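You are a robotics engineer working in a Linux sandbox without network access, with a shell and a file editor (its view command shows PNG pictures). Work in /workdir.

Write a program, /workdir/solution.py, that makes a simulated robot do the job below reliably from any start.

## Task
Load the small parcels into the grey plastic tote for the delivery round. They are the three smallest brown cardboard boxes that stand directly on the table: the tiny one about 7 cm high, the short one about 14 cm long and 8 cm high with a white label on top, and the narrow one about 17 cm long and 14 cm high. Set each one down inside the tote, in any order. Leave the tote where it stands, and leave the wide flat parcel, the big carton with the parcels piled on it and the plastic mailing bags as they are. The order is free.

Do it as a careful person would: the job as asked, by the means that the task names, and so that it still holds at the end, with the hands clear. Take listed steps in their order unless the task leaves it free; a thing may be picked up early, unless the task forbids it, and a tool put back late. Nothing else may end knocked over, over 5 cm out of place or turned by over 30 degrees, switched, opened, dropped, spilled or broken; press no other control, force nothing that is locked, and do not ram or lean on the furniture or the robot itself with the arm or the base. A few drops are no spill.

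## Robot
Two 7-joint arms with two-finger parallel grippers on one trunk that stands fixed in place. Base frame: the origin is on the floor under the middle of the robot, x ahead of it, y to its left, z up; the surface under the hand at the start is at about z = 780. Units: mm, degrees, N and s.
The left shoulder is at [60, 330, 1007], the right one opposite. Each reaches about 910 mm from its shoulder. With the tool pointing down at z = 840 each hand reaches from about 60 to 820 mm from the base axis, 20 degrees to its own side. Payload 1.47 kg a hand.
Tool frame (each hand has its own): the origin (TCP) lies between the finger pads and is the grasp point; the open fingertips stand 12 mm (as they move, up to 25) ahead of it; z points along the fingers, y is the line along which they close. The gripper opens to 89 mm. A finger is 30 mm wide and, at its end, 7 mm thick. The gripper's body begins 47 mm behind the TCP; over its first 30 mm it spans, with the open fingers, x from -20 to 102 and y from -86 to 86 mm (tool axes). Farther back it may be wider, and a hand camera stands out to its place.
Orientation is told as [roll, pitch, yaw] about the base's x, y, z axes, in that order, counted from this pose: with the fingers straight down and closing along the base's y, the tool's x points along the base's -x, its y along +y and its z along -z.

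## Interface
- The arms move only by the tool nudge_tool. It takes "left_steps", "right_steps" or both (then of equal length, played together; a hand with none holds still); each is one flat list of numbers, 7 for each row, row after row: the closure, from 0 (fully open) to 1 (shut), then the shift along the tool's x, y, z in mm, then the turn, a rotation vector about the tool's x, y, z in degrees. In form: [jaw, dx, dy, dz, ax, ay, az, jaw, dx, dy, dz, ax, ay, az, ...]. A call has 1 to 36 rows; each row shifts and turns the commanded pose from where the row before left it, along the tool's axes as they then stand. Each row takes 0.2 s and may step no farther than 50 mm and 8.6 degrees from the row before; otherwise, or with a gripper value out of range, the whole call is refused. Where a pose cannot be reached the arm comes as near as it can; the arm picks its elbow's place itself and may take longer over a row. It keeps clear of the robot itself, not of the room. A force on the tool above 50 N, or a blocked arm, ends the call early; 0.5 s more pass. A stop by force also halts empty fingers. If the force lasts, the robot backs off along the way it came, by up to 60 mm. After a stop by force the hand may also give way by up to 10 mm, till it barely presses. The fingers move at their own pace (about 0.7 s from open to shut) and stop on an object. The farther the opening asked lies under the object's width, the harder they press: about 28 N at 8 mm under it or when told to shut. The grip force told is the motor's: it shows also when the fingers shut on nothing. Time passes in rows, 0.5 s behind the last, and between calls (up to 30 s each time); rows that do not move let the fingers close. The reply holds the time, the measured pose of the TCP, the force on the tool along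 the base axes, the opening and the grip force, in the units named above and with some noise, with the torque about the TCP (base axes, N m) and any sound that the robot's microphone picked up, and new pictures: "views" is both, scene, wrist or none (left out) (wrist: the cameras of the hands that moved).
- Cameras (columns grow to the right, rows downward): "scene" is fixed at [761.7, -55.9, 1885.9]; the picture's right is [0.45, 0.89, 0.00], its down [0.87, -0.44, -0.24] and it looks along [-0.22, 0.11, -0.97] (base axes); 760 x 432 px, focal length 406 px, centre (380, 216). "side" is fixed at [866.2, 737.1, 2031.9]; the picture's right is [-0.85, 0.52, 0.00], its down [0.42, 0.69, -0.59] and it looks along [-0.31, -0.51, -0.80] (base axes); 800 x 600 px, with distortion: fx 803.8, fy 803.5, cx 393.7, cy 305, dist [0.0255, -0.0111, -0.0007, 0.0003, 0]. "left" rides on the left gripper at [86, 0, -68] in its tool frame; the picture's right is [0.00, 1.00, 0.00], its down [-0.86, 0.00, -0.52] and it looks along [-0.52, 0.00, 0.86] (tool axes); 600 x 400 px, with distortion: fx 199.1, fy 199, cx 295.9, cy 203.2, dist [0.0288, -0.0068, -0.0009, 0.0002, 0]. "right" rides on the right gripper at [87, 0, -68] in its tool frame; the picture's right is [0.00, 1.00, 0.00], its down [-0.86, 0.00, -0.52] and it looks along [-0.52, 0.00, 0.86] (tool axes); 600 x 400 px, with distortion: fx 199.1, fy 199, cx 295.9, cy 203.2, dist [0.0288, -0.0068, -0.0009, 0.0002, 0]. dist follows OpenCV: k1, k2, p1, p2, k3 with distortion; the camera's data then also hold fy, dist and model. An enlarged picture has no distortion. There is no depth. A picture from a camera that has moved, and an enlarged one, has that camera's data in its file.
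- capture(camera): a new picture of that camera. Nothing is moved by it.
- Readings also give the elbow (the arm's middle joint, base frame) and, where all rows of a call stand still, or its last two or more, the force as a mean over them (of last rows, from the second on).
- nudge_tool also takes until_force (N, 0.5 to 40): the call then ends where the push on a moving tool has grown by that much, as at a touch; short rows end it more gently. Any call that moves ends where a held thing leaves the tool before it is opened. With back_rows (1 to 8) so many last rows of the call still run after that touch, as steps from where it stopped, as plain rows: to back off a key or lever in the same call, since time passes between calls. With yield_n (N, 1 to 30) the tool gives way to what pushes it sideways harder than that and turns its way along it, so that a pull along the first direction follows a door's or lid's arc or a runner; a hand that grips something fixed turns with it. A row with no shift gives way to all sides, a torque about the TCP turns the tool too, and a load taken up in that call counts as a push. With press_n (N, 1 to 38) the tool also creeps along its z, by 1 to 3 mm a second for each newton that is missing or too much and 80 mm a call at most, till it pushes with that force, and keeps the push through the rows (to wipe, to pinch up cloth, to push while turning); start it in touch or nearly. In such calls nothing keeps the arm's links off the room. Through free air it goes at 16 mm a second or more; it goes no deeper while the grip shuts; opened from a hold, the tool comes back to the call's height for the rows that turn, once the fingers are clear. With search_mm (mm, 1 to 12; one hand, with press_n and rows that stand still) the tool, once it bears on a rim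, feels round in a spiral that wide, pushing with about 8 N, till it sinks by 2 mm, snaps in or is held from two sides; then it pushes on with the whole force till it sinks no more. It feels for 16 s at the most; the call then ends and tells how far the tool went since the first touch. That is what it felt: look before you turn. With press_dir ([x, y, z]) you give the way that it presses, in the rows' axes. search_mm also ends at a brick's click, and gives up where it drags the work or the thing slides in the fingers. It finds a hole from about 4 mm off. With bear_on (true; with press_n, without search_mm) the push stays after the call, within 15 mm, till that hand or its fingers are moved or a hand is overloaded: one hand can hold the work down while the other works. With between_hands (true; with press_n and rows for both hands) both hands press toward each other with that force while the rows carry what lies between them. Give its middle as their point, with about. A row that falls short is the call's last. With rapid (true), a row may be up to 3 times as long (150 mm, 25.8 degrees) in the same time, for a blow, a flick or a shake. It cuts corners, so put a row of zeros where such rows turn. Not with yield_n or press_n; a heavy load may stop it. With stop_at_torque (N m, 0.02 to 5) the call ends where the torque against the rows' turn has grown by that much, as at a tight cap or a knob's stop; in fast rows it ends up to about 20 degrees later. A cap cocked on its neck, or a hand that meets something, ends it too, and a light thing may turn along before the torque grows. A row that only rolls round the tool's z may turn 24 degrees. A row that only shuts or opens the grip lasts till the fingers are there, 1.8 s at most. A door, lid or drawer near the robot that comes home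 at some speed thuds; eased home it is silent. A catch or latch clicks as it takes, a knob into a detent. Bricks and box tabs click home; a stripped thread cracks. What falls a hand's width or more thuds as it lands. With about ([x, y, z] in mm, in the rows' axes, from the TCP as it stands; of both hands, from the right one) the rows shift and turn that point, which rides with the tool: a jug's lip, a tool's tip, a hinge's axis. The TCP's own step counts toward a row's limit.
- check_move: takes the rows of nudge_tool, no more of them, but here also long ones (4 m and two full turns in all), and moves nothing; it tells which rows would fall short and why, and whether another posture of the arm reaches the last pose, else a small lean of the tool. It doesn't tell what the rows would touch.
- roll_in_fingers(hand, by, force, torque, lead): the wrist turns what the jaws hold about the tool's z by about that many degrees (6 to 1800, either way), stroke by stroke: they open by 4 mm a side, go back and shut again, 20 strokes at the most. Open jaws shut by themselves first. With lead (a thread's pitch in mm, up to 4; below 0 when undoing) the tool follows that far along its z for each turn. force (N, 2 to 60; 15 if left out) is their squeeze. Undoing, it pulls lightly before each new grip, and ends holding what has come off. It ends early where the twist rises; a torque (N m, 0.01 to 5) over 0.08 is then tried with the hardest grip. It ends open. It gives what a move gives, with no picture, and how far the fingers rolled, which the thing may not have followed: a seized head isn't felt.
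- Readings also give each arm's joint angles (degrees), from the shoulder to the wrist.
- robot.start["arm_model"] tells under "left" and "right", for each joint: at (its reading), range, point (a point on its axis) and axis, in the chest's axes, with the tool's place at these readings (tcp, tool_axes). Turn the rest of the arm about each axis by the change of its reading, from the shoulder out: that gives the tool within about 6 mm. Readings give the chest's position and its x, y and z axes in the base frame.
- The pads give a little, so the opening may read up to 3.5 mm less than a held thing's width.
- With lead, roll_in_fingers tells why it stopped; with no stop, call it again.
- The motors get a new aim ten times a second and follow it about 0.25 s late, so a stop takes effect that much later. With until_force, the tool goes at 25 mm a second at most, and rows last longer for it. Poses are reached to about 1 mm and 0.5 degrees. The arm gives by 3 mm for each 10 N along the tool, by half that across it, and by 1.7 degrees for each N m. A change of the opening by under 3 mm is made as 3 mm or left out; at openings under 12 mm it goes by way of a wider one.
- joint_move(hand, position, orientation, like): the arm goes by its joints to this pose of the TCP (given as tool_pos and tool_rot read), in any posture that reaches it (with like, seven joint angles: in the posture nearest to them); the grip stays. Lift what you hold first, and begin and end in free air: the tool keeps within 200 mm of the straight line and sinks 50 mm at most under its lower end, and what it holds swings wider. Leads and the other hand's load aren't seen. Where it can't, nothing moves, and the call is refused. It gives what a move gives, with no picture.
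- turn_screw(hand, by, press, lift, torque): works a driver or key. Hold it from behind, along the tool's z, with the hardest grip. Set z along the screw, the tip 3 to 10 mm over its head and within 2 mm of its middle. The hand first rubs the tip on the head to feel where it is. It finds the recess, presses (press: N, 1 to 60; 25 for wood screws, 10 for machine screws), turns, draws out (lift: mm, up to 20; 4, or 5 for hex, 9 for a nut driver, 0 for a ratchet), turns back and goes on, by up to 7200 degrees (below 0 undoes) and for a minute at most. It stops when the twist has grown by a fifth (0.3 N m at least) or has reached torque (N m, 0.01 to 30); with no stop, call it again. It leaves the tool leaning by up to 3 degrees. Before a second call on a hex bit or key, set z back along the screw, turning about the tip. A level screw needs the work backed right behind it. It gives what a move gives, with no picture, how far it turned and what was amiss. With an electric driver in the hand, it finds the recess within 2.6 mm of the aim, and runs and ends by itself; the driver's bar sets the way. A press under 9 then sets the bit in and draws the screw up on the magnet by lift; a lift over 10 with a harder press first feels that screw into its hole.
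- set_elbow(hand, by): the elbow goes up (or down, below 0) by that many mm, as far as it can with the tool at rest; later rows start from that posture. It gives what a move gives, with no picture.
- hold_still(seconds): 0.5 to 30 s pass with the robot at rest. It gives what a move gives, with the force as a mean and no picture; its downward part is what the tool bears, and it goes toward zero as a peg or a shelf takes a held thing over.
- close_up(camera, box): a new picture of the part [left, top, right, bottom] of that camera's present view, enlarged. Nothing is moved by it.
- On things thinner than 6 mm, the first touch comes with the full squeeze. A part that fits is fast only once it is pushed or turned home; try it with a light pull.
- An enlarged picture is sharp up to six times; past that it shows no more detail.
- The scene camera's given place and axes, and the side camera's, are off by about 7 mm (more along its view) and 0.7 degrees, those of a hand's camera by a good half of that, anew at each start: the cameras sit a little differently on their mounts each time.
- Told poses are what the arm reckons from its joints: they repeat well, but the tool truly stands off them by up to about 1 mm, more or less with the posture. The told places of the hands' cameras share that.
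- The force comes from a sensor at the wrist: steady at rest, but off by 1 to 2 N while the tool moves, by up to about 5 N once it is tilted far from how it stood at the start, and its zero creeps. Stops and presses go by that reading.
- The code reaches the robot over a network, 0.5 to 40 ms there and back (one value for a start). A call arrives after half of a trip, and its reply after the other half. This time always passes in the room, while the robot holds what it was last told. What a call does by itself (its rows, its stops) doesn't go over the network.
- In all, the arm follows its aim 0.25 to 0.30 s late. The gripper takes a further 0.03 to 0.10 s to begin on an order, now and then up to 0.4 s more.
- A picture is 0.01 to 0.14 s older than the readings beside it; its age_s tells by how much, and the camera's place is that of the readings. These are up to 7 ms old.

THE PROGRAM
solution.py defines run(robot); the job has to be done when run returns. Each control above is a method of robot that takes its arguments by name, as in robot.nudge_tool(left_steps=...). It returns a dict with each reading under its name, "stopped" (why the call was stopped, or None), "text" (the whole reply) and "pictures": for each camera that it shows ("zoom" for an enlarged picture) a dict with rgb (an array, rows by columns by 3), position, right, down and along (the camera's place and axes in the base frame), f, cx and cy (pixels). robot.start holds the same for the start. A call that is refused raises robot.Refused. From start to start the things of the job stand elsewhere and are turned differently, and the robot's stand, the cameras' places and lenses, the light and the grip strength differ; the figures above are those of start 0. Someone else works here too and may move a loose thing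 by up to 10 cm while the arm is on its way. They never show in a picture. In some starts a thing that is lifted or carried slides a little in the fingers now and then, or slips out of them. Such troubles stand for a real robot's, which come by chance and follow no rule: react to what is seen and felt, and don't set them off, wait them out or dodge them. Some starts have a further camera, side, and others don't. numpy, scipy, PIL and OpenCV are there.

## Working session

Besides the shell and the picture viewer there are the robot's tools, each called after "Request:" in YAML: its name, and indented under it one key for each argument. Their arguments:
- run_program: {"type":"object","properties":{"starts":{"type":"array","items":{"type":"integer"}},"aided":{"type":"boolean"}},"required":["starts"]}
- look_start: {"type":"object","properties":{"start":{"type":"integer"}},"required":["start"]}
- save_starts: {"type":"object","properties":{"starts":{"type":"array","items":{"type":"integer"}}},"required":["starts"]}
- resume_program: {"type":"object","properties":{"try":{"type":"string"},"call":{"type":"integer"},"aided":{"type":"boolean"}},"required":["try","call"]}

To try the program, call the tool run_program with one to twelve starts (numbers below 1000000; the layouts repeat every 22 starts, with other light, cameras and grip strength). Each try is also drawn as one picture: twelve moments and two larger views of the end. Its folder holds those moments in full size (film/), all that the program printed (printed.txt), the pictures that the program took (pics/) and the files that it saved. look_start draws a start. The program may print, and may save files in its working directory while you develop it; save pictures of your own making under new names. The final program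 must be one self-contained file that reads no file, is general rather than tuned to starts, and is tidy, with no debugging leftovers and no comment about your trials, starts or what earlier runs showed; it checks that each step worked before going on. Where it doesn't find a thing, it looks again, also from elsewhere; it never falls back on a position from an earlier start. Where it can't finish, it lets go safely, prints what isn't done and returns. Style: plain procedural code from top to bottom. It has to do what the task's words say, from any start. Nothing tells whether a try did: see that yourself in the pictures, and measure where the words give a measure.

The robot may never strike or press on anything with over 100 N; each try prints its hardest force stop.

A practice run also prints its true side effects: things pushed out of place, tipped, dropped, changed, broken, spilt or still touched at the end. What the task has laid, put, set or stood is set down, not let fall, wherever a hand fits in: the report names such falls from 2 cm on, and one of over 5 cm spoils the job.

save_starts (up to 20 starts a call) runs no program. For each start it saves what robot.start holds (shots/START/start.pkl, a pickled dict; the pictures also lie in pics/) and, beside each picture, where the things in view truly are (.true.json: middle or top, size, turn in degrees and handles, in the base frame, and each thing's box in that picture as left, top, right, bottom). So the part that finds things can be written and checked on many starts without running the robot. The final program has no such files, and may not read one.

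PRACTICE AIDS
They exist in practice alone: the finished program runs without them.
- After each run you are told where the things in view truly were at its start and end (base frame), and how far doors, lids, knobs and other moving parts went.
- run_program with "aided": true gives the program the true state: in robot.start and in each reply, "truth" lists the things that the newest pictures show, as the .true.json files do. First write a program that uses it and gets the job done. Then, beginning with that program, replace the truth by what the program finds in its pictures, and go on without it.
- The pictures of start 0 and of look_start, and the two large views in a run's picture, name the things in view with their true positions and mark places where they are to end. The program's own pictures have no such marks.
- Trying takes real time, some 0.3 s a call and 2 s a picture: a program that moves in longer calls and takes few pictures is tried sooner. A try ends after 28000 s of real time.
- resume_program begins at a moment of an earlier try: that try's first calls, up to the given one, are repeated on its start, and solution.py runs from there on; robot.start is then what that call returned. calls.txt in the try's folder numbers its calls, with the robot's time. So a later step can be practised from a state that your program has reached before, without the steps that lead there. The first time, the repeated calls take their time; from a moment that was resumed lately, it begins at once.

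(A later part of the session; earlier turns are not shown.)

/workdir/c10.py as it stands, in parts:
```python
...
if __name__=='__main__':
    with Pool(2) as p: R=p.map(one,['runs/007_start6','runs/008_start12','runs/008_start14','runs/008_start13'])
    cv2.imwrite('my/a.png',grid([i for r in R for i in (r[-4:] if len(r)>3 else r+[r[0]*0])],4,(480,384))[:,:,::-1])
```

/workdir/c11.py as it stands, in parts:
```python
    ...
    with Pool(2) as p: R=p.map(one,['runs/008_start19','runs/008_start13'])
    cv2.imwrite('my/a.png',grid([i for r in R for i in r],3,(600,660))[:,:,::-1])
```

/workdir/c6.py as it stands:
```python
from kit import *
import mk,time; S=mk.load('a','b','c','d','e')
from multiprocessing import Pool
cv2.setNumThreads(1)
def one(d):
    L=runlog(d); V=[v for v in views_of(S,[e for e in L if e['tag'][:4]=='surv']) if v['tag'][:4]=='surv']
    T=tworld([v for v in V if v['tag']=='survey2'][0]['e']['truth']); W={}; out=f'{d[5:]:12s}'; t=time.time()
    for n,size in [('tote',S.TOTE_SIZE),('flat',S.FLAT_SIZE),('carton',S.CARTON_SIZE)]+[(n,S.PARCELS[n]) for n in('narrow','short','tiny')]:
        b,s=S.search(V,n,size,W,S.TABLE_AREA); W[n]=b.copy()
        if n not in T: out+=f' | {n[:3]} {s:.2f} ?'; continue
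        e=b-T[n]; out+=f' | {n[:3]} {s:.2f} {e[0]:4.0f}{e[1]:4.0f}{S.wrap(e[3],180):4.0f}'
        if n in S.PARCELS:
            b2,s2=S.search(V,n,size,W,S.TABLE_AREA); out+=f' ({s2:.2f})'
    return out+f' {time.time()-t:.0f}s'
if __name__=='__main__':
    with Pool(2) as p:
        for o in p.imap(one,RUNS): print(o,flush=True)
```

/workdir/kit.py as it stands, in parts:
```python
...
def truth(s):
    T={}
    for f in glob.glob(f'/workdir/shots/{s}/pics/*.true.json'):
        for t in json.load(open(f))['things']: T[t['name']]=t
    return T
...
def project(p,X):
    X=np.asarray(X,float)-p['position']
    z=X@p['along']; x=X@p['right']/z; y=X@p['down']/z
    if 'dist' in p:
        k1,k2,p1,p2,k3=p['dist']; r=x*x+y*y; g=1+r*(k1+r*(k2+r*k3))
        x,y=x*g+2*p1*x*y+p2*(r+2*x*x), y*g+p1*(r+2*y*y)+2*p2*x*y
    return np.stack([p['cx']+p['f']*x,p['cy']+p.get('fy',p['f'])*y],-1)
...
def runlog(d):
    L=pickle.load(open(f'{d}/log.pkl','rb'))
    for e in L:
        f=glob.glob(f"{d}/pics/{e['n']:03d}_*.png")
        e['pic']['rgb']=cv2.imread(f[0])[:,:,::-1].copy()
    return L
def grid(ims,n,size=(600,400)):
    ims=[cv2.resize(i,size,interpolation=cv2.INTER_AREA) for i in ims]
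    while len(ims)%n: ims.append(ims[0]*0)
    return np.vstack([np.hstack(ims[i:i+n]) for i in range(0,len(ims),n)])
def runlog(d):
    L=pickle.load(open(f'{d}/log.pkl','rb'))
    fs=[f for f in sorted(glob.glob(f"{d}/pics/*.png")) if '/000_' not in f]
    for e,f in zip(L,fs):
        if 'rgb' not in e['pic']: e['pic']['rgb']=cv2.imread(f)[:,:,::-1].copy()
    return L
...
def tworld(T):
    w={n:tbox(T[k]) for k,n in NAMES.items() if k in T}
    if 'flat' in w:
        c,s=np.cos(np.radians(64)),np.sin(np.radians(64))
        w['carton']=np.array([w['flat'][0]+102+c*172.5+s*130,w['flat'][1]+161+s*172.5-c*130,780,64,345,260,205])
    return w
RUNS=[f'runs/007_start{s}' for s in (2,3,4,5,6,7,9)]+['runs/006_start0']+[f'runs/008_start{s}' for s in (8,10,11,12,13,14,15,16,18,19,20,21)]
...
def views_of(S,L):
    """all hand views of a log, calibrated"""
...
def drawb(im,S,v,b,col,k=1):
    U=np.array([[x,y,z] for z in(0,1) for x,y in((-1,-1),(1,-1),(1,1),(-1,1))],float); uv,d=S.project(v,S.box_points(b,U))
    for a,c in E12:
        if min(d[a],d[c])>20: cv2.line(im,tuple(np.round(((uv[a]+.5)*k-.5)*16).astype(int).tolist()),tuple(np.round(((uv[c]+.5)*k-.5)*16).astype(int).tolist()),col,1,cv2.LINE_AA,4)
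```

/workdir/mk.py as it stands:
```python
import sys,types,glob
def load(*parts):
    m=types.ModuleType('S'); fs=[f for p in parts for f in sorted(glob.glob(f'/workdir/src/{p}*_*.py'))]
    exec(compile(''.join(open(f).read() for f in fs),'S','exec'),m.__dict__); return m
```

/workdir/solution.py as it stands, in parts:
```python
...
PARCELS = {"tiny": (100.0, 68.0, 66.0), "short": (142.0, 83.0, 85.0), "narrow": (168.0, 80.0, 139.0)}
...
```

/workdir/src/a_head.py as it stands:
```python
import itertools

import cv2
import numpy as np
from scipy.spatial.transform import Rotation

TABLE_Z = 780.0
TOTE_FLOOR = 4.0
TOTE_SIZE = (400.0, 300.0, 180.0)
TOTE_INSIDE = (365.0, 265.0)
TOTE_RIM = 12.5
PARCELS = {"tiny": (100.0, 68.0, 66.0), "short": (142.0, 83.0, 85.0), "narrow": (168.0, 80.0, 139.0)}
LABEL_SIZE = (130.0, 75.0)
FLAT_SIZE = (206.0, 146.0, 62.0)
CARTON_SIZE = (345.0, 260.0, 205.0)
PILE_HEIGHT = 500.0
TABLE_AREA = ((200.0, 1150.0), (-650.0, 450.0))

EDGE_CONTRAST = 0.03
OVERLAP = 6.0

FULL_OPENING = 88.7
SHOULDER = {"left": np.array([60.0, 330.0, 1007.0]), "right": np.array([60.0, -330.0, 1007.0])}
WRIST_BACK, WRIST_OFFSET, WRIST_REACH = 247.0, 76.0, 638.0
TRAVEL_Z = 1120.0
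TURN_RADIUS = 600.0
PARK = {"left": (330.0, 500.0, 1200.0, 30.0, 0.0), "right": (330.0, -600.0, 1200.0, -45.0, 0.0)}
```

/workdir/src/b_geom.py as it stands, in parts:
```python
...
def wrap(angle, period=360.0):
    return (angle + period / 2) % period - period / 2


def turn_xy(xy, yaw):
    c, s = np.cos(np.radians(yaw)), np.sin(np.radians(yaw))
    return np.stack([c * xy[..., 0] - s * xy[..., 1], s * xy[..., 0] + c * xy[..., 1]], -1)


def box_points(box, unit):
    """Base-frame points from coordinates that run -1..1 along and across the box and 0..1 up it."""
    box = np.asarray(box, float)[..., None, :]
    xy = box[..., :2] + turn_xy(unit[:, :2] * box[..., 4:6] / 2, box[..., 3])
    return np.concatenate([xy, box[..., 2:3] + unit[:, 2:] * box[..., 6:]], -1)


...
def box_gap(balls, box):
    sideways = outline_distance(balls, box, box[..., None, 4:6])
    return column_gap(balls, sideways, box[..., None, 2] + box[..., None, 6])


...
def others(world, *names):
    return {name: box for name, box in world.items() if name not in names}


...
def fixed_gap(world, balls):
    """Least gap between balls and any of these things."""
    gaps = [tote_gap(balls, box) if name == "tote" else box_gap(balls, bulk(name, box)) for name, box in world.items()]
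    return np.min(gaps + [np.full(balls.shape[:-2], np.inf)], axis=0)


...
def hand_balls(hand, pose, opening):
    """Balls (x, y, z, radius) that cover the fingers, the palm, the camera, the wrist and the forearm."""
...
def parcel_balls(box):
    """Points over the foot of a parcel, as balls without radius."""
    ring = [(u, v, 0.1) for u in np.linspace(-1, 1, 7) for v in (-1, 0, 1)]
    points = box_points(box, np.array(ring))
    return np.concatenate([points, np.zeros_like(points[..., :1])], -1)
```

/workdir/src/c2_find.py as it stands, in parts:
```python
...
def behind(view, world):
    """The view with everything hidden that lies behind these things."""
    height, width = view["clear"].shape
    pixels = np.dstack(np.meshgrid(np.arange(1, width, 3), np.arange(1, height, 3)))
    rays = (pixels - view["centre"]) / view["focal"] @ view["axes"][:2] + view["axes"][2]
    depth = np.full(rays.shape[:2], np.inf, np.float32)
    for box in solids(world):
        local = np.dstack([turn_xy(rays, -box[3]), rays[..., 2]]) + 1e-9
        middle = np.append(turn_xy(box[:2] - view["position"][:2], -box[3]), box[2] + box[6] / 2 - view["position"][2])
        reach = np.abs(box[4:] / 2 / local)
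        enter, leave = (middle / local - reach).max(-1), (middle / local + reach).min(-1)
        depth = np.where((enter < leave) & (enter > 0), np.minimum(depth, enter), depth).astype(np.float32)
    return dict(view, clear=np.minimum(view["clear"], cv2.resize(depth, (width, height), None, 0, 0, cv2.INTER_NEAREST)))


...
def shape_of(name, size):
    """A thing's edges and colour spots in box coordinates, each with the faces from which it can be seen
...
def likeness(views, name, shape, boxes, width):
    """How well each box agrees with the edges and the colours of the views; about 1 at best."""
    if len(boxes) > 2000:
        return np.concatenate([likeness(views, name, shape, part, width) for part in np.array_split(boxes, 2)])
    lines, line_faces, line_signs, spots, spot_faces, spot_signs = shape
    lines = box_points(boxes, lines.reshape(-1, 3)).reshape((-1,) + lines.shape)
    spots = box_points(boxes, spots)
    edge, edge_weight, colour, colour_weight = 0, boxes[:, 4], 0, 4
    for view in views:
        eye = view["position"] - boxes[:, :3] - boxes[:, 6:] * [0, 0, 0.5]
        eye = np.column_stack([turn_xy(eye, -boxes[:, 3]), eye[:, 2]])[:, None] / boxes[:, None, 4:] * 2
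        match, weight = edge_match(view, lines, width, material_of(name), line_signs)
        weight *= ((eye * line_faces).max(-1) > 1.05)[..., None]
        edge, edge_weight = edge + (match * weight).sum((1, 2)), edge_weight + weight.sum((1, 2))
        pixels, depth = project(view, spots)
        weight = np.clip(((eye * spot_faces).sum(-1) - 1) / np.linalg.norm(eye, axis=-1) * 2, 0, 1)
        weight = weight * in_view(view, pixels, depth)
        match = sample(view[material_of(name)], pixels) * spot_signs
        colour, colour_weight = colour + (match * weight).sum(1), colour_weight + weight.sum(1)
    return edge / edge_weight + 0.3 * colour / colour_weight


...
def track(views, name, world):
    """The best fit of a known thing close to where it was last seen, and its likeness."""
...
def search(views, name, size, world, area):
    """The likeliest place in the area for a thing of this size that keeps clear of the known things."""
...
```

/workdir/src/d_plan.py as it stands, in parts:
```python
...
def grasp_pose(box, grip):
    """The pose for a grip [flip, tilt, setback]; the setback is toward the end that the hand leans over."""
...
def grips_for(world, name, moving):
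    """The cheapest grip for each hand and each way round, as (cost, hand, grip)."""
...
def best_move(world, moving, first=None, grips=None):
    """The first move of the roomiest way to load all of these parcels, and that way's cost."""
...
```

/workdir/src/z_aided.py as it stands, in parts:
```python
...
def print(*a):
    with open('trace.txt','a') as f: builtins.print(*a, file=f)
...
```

```bash
cd /workdir && sed -i 's/^CARTON_SIZE = .*/CARTON_SIZE = (329.0, 240.0, 233.0)/' src/a_head.py && python - <<'E'
p='/workdir/src/c2_find.py'; s=open(p).read()
s=s.replace("0, boxes[:, 4], 0, 4\n","0, boxes[:, 4] * len(views) / 2, 0, 2 * len(views)\n")
open(p,'w').write(s)
E
cat > t4.py <<'E'
from kit import *
import mk,time; S=mk.load('a','b','c','d','e')
for s in range(22):
    if s==17: continue
    out=f'{s:2d} '
    for new in (0,1):
        w=tworld(truth(s))
        if 'flat' not in w: continue
        if new:
            cor=S.box_points(w['carton'],np.array([[-1,1,0.]]))[0][:2]+[-8,10]
            w['carton']=np.r_[cor+S.turn_xy(np.array([329/2,-120]),62.8),780,62.8,329,240,233]
        mv,c=S.best_move(w,list(S.PARCELS))
        g=min(S.grips_for(w,'tiny',['tiny']),key=lambda g:g[0]); b=S.hand_balls(g[1],S.grasp_pose(w['tiny'],g[2]),82)
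        out+=f"| {mv['name']:6s} {c:8.1f} tiny {g[0]:6.1f} {g[1]} {np.round(g[2])} gap {S.fixed_gap({'carton':w['carton']},b):.0f} box {S.box_gap(S.parcel_balls(w['tiny']),w['carton']):.0f}"
    print(out)
E
python t4.py; time python c6.py
```

```text
 0 | short      10.0 tiny    5.9 right [180.  35.  20.] gap 9 box 28| tiny       14.7 tiny   10.2 right [180.  35.  20.] gap 4 box 17
 1 
 2 | short      10.0 tiny    5.9 right [180.  35.  20.] gap 9 box 28| short      14.3 tiny   10.2 right [180.  35.  20.] gap 4 box 17
 3 
 4 | tiny        9.0 tiny    0.8 right [ 0. 10.  0.] gap 28 box 43| tiny        9.2 tiny    1.0 right [ 0. 10.  0.] gap 17 box 40
 5 | short       8.9 tiny    6.0 right [180.  40.  20.] gap 9 box 28| short      13.5 tiny   10.6 right [180.  35.  20.] gap 4 box 17
 6 
 7 
 8 | tiny        9.9 tiny    1.4 right [180.   0.   0.] gap 105 box 156| tiny        9.9 tiny    1.4 right [180.   0.   0.] gap 97 box 151
 9 
10 
11 
12 
13 
14 
15 | short       8.6 tiny    0.0 right [180.   0.   0.] gap 109 box 134| short       8.6 tiny    0.0 right [180.   0.   0.] gap 105 box 125
16 
18 
19 
20 
21 
007_start2   | tot 0.93    4   0   0 | fla 0.92    4   1   0 | car 0.61  -13   7  -0 | nar 0.69    0  -1   0 (0.32) | sho 0.87    1   0  -1 (0.46) | tin 0.75    4   2   1 (0.47) 9s
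007_start3   | tot 0.85    4  -0   0 | fla 0.90    5   0  -0 | car 0.69  -12   5  -1 | nar 0.66    3  -2   2 (0.37) | sho 0.85    4   1   0 (0.37) | tin 0.79    5   2   1 (0.37) 10s
007_start4   | tot 0.87   -1   2   1 | fla 0.85   -4   4   0 | car 0.61  -25   5  -1 | nar 0.68   -2  -1  -1 (0.39) | sho 0.84   -2   3  -0 (0.43) | tin 0.71   -4   3   1 (0.41) 19s
007_start5   | tot 0.88    3   1  -0 | fla 0.94    3  -0   0 | car 0.65  -15   4  -1 | nar 0.77    5  -0  -1 (0.35) | sho 0.92    5   2  -0 (0.35) | tin 0.74    4   1  -0 (0.31) 8s
007_start6   | tot 0.86    0   1  -0 | fla 0.84   -2  -0  -0 | car 0.62  -20   2  -2 | nar 0.77    2   1  -0 (0.32) | sho 0.79    0  -2   0 (0.43) | tin 0.72   -1   0  -1 (0.33) 10s
007_start7   | tot 0.81    6   2   0 | fla 0.84    8   5   0 | car 0.60  -10  12  -0 | nar 0.71    2   3   1 (0.40) | sho 0.83    6   7   1 (0.44) | tin 0.76    9   7   1 (0.44) 14s
007_start9   | tot 0.82    1   3  -1 | fla 0.85   -3   2  -0 | car 0.63  -18   1  -2 | nar 0.60    3   2  -2 (0.29) | sho 0.84    2   2   0 (0.31) | tin 0.73   -1   0  -1 (0.40) 11s
006_start0   | tot 0.82    4   2   0 | fla 0.95    6   3   0 | car 0.63  -11  10  -0 | nar 0.69    2   6   2 (0.35) | sho 0.92    6   4   1 (0.35) | tin 0.76    6   5   1 (0.37) 10s
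008_start8   | tot 0.78    3   2   0 | fla 0.86    2   2   0 | car 0.68  -15   6  -1 | nar 0.83    2   0  -1 (0.32) | sho 0.87    2   2   1 (0.33) | tin 0.75    2   1  -0 (0.38) 22s
008_start10  | tot 0.79    1   3   0 | fla 0.78    1   4   0 | car 0.61  -17   9  -1 | nar 0.61    0   4  -0 (0.37) | sho 0.78    1   3  -0 (0.32) | tin 0.67    1   3  -1 (0.33) 17s
008_start11  | tot 0.76    0  -1  -0 | fla 0.90   -3  -2   0 | car 0.70  -21   2  -2 | nar 0.71   -0  -3   1 (0.42) | sho 0.85   -0  -2   0 (0.37) | tin 0.73   -1  -3  -1 (0.45) 29s
008_start12  | tot 0.83    0   1  -1 | fla 0.76   -3   0   0 | car 0.68  -17   2  -2 | nar 0.78    1  -1  -0 (0.36) | sho 0.82    0  -2   0 (0.37) | tin 0.62 -193-284 -88 (0.60) 12s
008_start13  | tot 0.70    1  -2   0 | fla 0.87    1   2   1 | car 0.58  -18   7  -1 | nar 0.74   -6  -2   2 (0.38) | sho 0.83   -1  -2   0 (0.33) | tin 0.68    0   1   2 (0.41) 20s
008_start14  | tot 0.75    1  -0  -0 | fla 0.83   -0  -1  -0 | car 0.64  -18   5  -1 | nar 0.78   -2  -2   0 (0.31) | sho 0.84   -0  -1   0 (0.33) | tin 0.65   -0  -0  -0 (0.32) 15s
008_start15  | tot 0.87   -1   1  -0 | fla 0.88   -3  -1  -0 | car 0.74  -21   3  -1 | nar 0.66   -1  -1   0 (0.28) | sho 0.92   -1  -2  -0 (0.31) | tin 0.73   -2   0  -0 (0.29) 12s
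008_start16  | tot 0.79    0   2   0 | fla 0.87   -1   4  -0 | car 0.59  -20   8  -1 | nar 0.81   -1   1   0 (0.37) | sho 0.88    0   4   1 (0.29) | tin 0.66   -2   3  -0 (0.31) 13s
008_start18  | tot 0.81    3   1   0 | fla 0.85    3   1   0 | car 0.64  -16   7  -1 | nar 0.71    2  -0  -0 (0.26) | sho 0.90    4   1   1 (0.32) | tin 0.74    3   1   1 (0.32) 14s
008_start19  | tot 0.79   -1   1  -0 | fla 0.94   -3   4   0 | car 0.62  -23   7  -1 | nar 0.74   -3  -0  -0 (0.33) | sho 0.96   -1   1   1 (0.32) | tin 0.76   -3   3   0 (0.33) 12s
008_start20  | tot 0.88   -1   1  -0 | fla 0.72   -3   2  -0 | car 0.57  -25   5  -1 | nar 0.78   -5   1   1 (0.30) | sho 0.82   -2   1   1 (0.37) | tin 0.59   -4   2   1 (0.30) 18s
008_start21  | tot 0.74    2   0   0 | fla 0.99    0  -0   0 | car 0.69  -17   4  -1 | nar 0.76    3  -2  -0 (0.30) | sho 0.96    1   0   0 (0.31) | tin 0.80    1  -2   0 (0.35) 13s
real	2m37.098s
user	5m5.593s
sys	0m2.784s
```

```bash
cd /workdir && cat > c13.py <<'E'
from kit import *
import mk,time,sys; S=mk.load('a','b','c','d','e')
d='runs/008_start12'
L=runlog(d); V=[v for v in views_of(S,[e for e in L if e['tag'][:4]=='surv']) if v['tag'][:4]=='surv']
T=tworld([v for v in V if v['tag']=='survey2'][0]['e']['truth']); W={}
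for n,size in [('tote',S.TOTE_SIZE),('flat',S.FLAT_SIZE),('carton',S.CARTON_SIZE)]+[(n,S.PARCELS[n]) for n in('narrow','short')]:
    b,s=S.search(V,n,size,W,S.TABLE_AREA); W[n]=b.copy()
b,s=S.search(V,'tiny',S.PARCELS['tiny'],W,S.TABLE_AREA); print(b,s,S.fixed_gap(W,S.parcel_balls(b)))
b2,s2=S.track(V,'tiny',dict(W,tiny=T['tiny']))
rows=[]
for bb in(b,b2):
  ims=[];ms=[]
  for v in V:
    u=S.behind(v,W); print(S.likeness([u],'tiny',S.shape_of('tiny',bb[4:]),bb[None],'thin'),end=' ')
    c=S.project(v,bb[:3]+[0,0,33])[0]; x,y=np.clip(c-50,0,[500,300]).astype(int)
    im=cv2.resize(np.clip(v['rgb']*1.2,0,255).astype(np.uint8),None,fx=4,fy=4,interpolation=cv2.INTER_CUBIC)
    m=np.repeat(((v['parcel']+1)*127).astype(np.uint8)[...,None],3,2); m[u['clear']<3000,2]=200; m=cv2.resize(m,None,fx=4,fy=4)
    for i in(im,m): drawb(i,S,v,bb,(255,0,0),4)
    ims.append(im[4*y:4*y+400,4*x:4*x+400]); ms.append(m[4*y:4*y+400,4*x:4*x+400])
  rows+=ims+ms; print()
cv2.imwrite('my/a.png',grid(rows,4,(340,340))[:,:,::-1])
E
python c13.py
```

```text
[ 622.02857143 -514.62857143  780.           96.78075671  100.
   68.           66.        ] 0.6166238079571389 -2.423755004922725
[0.9380771] [-0.09535775] [0.54715547] [0.72342988] 
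[0.38463366] [0.75091247] [0.81839633] [0.53174823] 
```

View /workdir/my/a.png

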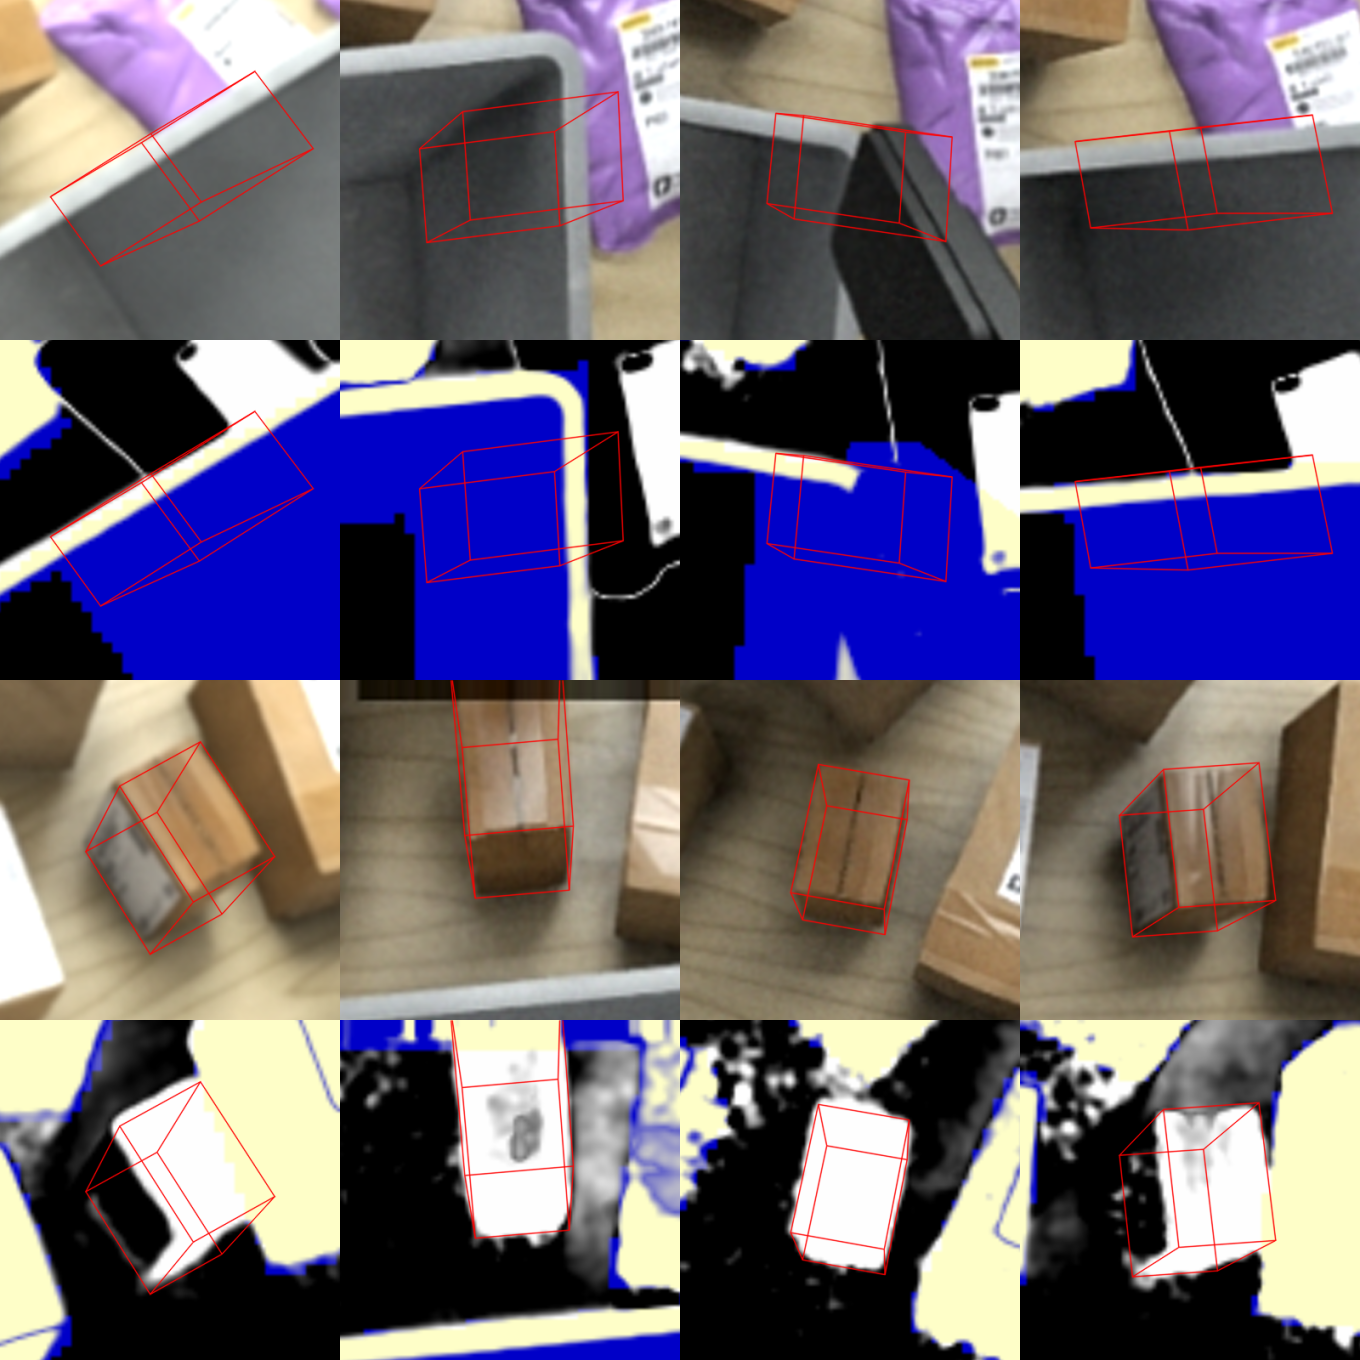

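```bash
cd /workdir && python - <<'E'
p='/workdir/src/c2_find.py'; s=open(p).read()
s=s.replace('''    return dict(view, clear=np.minimum(view["clear"], cv2.resize(depth, (width, height), None, 0, 0, cv2.INTER_NEAREST)))''','''    depth = cv2.erode(cv2.resize(depth, (width, height), interpolation=cv2.INTER_NEAREST), np.ones((7, 7)))
    return dict(view, clear=np.minimum(view["clear"], depth))''')
open(p,'w').write(s)
E
python c6.py; python c7.py | cut -c1-200
```

```text
007_start2   | tot 0.93    4   0   0 | fla 0.93    4   1  -0 | car 0.61  -13   7  -0 | nar 0.69    0  -1   0 (0.33) | sho 0.87    1   0  -1 (0.42) | tin 0.75    4   2   1 (0.50) 9s
007_start3   | tot 0.85    4  -0   0 | fla 0.90    5   0  -0 | car 0.69  -12   5  -1 | nar 0.65    2  -2   0 (0.37) | sho 0.86    4   1   0 (0.39) | tin 0.79    5   2   1 (0.37) 10s
007_start4   | tot 0.87   -1   2   1 | fla 0.85   -4   4   0 | car 0.61  -25   5  -1 | nar 0.68   -2  -1  -1 (0.39) | sho 0.84   -2   3  -0 (0.42) | tin 0.71   -4   3   1 (0.42) 18s
007_start5   | tot 0.88    3   1  -0 | fla 0.94    3  -0   0 | car 0.65  -15   4  -1 | nar 0.77    5  -0  -1 (0.36) | sho 0.93    5   2  -0 (0.37) | tin 0.74    4   1  -0 (0.31) 8s
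007_start6   | tot 0.86    0   1  -0 | fla 0.84   -2  -0  -0 | car 0.62  -20   2  -2 | nar 0.77    2   0  -0 (0.32) | sho 0.79    0  -2   0 (0.43) | tin 0.74   -1   1  -2 (0.33) 9s
007_start7   | tot 0.81    6   2   0 | fla 0.84    8   5   0 | car 0.60  -10  12  -0 | nar 0.70    2   3   1 (0.40) | sho 0.83    6   7   1 (0.45) | tin 0.76    9   7   1 (0.46) 15s
007_start9   | tot 0.82    1   3  -1 | fla 0.85   -3   2  -0 | car 0.63  -18   1  -2 | nar 0.60    3   3  -1 (0.31) | sho 0.84    2   2   0 (0.34) | tin 0.72   -0   0  -1 (0.40) 12s
006_start0   | tot 0.82    4   2   0 | fla 0.95    6   3   0 | car 0.63  -11  10  -0 | nar 0.69    2   6   2 (0.35) | sho 0.93    6   4   1 (0.36) | tin 0.76    6   5   1 (0.33) 10s
008_start8   | tot 0.78    3   2   0 | fla 0.86    2   2   0 | car 0.68  -15   6  -1 | nar 0.83    2   0  -1 (0.33) | sho 0.88    2   2   1 (0.33) | tin 0.75    2   1  -0 (0.36) 23s
008_start10  | tot 0.79    1   3   0 | fla 0.78    1   4   0 | car 0.61  -17   9  -1 | nar 0.61    0   4  -0 (0.37) | sho 0.79    1   3  -0 (0.32) | tin 0.67    1   3  -1 (0.33) 15s
008_start11  | tot 0.76    0  -1  -0 | fla 0.90   -3  -2   0 | car 0.70  -21   2  -2 | nar 0.71   -0  -2   0 (0.42) | sho 0.85   -0  -2   0 (0.39) | tin 0.74   -1  -3  -0 (0.47) 30s
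008_start12  | tot 0.83    0   1  -1 | fla 0.76   -3   0   0 | car 0.68  -17   2  -2 | nar 0.78    1  -1  -0 (0.39) | sho 0.82    0  -2   0 (0.29) | tin 0.60   -2  -1  -1 (0.28) 13s
008_start13  | tot 0.70    1  -2   0 | fla 0.87    1   2   1 | car 0.58  -18   7  -1 | nar 0.74   -6  -2   2 (0.38) | sho 0.83   -0  -2   0 (0.33) | tin 0.68    0   1   2 (0.41) 21s
008_start14  | tot 0.75    1  -0  -0 | fla 0.83   -0  -1  -0 | car 0.64  -18   5  -1 | nar 0.78   -2  -2   0 (0.31) | sho 0.84   -0  -1   0 (0.33) | tin 0.65   -0  -0  -0 (0.33) 18s
008_start15  | tot 0.87   -1   1  -0 | fla 0.88   -3  -1  -0 | car 0.74  -21   3  -1 | nar 0.66   -1  -1   0 (0.28) | sho 0.92   -1  -2  -0 (0.31) | tin 0.73   -2   0  -0 (0.29) 14s
008_start16  | tot 0.79    0   2   0 | fla 0.87   -1   4  -0 | car 0.59  -20   8  -1 | nar 0.81   -1   1   0 (0.37) | sho 0.88    0   4   1 (0.29) | tin 0.68   -2   3   0 (0.31) 14s
008_start18  | tot 0.81    3   1   0 | fla 0.85    3   1   0 | car 0.64  -16   7  -1 | nar 0.71    2  -0  -0 (0.26) | sho 0.90    4   1   1 (0.32) | tin 0.75    3   1   0 (0.32) 14s
008_start19  | tot 0.79   -1   1  -0 | fla 0.94   -3   4   0 | car 0.62  -23   7  -1 | nar 0.74   -3  -0  -0 (0.33) | sho 0.96   -1   1   1 (0.35) | tin 0.76   -3   3   0 (0.30) 14s
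008_start20  | tot 0.88   -1   1  -0 | fla 0.72   -3   2  -0 | car 0.57  -25   5  -1 | nar 0.78   -5   1   1 (0.30) | sho 0.82   -2   1   1 (0.38) | tin 0.59   -4   2   1 (0.30) 19s
008_start21  | tot 0.74    2   0   0 | fla 0.99    0  -0   0 | car 0.69  -17   4  -1 | nar 0.76    3  -2  -0 (0.30) | sho 0.96    1   0   0 (0.35) | tin 0.80    2  -2   0 (0.35) 14s
('after', 'narrow') 19 score [0.68 0.69 0.74] 008_start20:narrow along 5.2 across mean/sd/max [-0.1   1.68  3.27] 007_start7:narrow yaw 1.4 false [0.56 0.62 0.77]
('after', 'short') 20 score [0.65 0.96 1.05] 007_start4:short along 4.0 across mean/sd/max [0.87 1.23 3.5 ] 008_start19:short yaw 0.9 false [1.05 1.06 1.1 ]
('after', 'tiny') 19 score [0.79 0.79 0.89] 007_start3:tiny along 3.9 across mean/sd/max [0.64 1.92 5.46] 007_start3:tiny yaw 1.2 false [0.91 0.92 0.92]
('after', 'tote') 67 score [0.  0.  0.9] 008_start12:short along 16.6 across mean/sd/max [ 0.41  2.96 18.3 ] 008_start12:short yaw 1.9 false [0.96 0.97 0.97]
('held', 'tote') 68 score [0.   0.   0.83] 007_start2:tiny along 13.2 across mean/sd/max [-0.49  5.83 24.92] 008_start18:narrow yaw 2.5 false [0.88 0.89 0.94]
('high', 'narrow') 25 score [0.67 0.72 0.8 ] 007_start7:narrow along 3.9 across mean/sd/max [-0.38  0.8   2.11] 008_start20:narrow yaw 1.3 false [0.57 0.58 0.74]
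('high', 'short') 23 score [0.69 0.73 0.93] 007_start6:short along 3.6 across mean/sd/max [0.97 0.72 2.52] 008_start19:short yaw 0.9 false [0.94 0.95 0.96]
('high', 'tiny') 21 score [0.77 0.8  0.86] 008_start8:tiny along 4.4 across mean/sd/max [-0.07  0.91  2.69] 007_start3:tiny yaw 0.8 false [0.6  0.65 0.76]
('low', 'narrow') 25 score [0.6  0.64 0.74] 007_start7:narrow along 4.8 across mean/sd/max [-0.41  0.76  2.49] 007_start7:narrow yaw 1.3 false [0.66 0.67 0.73]
('low', 'short') 23 score [0.48 0.48 0.73] 007_start6:short along 20.1 across mean/sd/max [0.38 0.59 1.42] 008_start21:short yaw 1.0 false [0.48 0.49 0.8 ]
('low', 'tiny') 21 score [0.73 0.74 0.82] 008_start8:tiny along 3.2 across mean/sd/max [0.28 0.72 2.61] 007_start3:tiny yaw 0.9 false [0.4  0.42 0.46]
```

```bash
cd /workdir && cat > c14.py <<'E'
from kit import *
import mk,time,collections; S=mk.load('a','b','c','d','e')
from multiprocessing import Pool
cv2.setNumThreads(1); np.set_printoptions(precision=2,suppress=True,linewidth=200)
def one(d):
    rng=np.random.default_rng(1); out=[]; V=views_of(S,runlog(d))
    for i,v in enumerate(V):
        kind,_,n=v['tag'].partition('_')
        if kind!='high': continue
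        TT=v['e']['truth']; T=tworld(TT)
        if TT[n+' parcel']['tilt']>20: continue
        c=T[n][:2]+rng.uniform(-60,60,2); t=time.time()
        b,s=S.search([v],n,S.PARCELS[n],S.others(T,n),[(x-110,x+110) for x in c]); t=time.time()-t
        def err(b):
            e=b-T[n]; e[:2]=S.turn_xy(e[:2],-T[n][3]); return e[0],e[1],S.wrap(e[3],180)
        out.append(('high',n,d[5:],s,*err(b),t))
        b2,s2=S.track([v,V[i+1]],n,dict(T,**{n:b})); out.append(('pair',n,d[5:],s2,*err(b2),0))
        b2,s2=S.track([V[i+1]],n,dict(T,**{n:b})); out.append(('low',n,d[5:],s2,*err(b2),0))
    return out
if __name__=='__main__':
    with Pool(2) as p: R=sum(p.map(one,RUNS),[])
    G=collections.defaultdict(list)
    for r in R: G[r[:2]].append(r)
    for k,g in sorted(G.items()):
        A=np.array([r[3:] for r in g]); print(k,len(g),'score',np.sort(A[:,0])[[0,1,len(A)//2]],g[A[:,0].argmin()][2],'along',np.abs(A[:,1]).max().round(1),'across mean/sd/max',np.array([A[:,2].mean(),A[:,2].std(),np.abs(A[:,2]).max()]),g[np.abs(A[:,2]).argmax()][2],'yaw',np.abs(A[:,3]).max().round(1),'t',A[:,4].max())
E
python c14.py
```

```text
('high', 'narrow') 25 score [0.69 0.74 0.81] 007_start7 along 2.9 across mean/sd/max [-0.39  0.75  1.6 ] 008_start20 yaw 1.2 t 0.5351650714874268
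('high', 'short') 23 score [0.69 0.73 0.93] 007_start6 along 6.0 across mean/sd/max [0.95 0.73 2.58] 008_start19 yaw 0.8 t 0.47878241539001465
('high', 'tiny') 21 score [0.77 0.8  0.86] 008_start8 along 4.5 across mean/sd/max [-0.06  0.9   2.6 ] 007_start3 yaw 0.9 t 0.37180089950561523
('low', 'narrow') 25 score [0.61 0.7  0.78] 007_start7 along 2.7 across mean/sd/max [-0.41  0.52  1.58] 008_start21 yaw 1.2 t 0.0
('low', 'short') 23 score [0.48 0.52 0.74] 007_start6 along 22.9 across mean/sd/max [0.3  0.57 1.18] 006_start0 yaw 1.2 t 0.0
('low', 'tiny') 21 score [0.72 0.74 0.82] 008_start8 along 3.6 across mean/sd/max [0.27 0.71 2.62] 007_start3 yaw 0.8 t 0.0
('pair', 'narrow') 25 score [0.64 0.72 0.78] 007_start7 along 2.7 across mean/sd/max [-0.41  0.62  1.73] 007_start7 yaw 1.3 t 0.0
('pair', 'short') 23 score [0.55 0.66 0.83] 007_start6 along 2.8 across mean/sd/max [0.7  0.82 2.69] 008_start19 yaw 0.9 t 0.0
('pair', 'tiny') 21 score [0.74 0.74 0.84] 008_start8 along 3.2 across mean/sd/max [0.24 0.72 2.58] 007_start3 yaw 0.5 t 0.0
```

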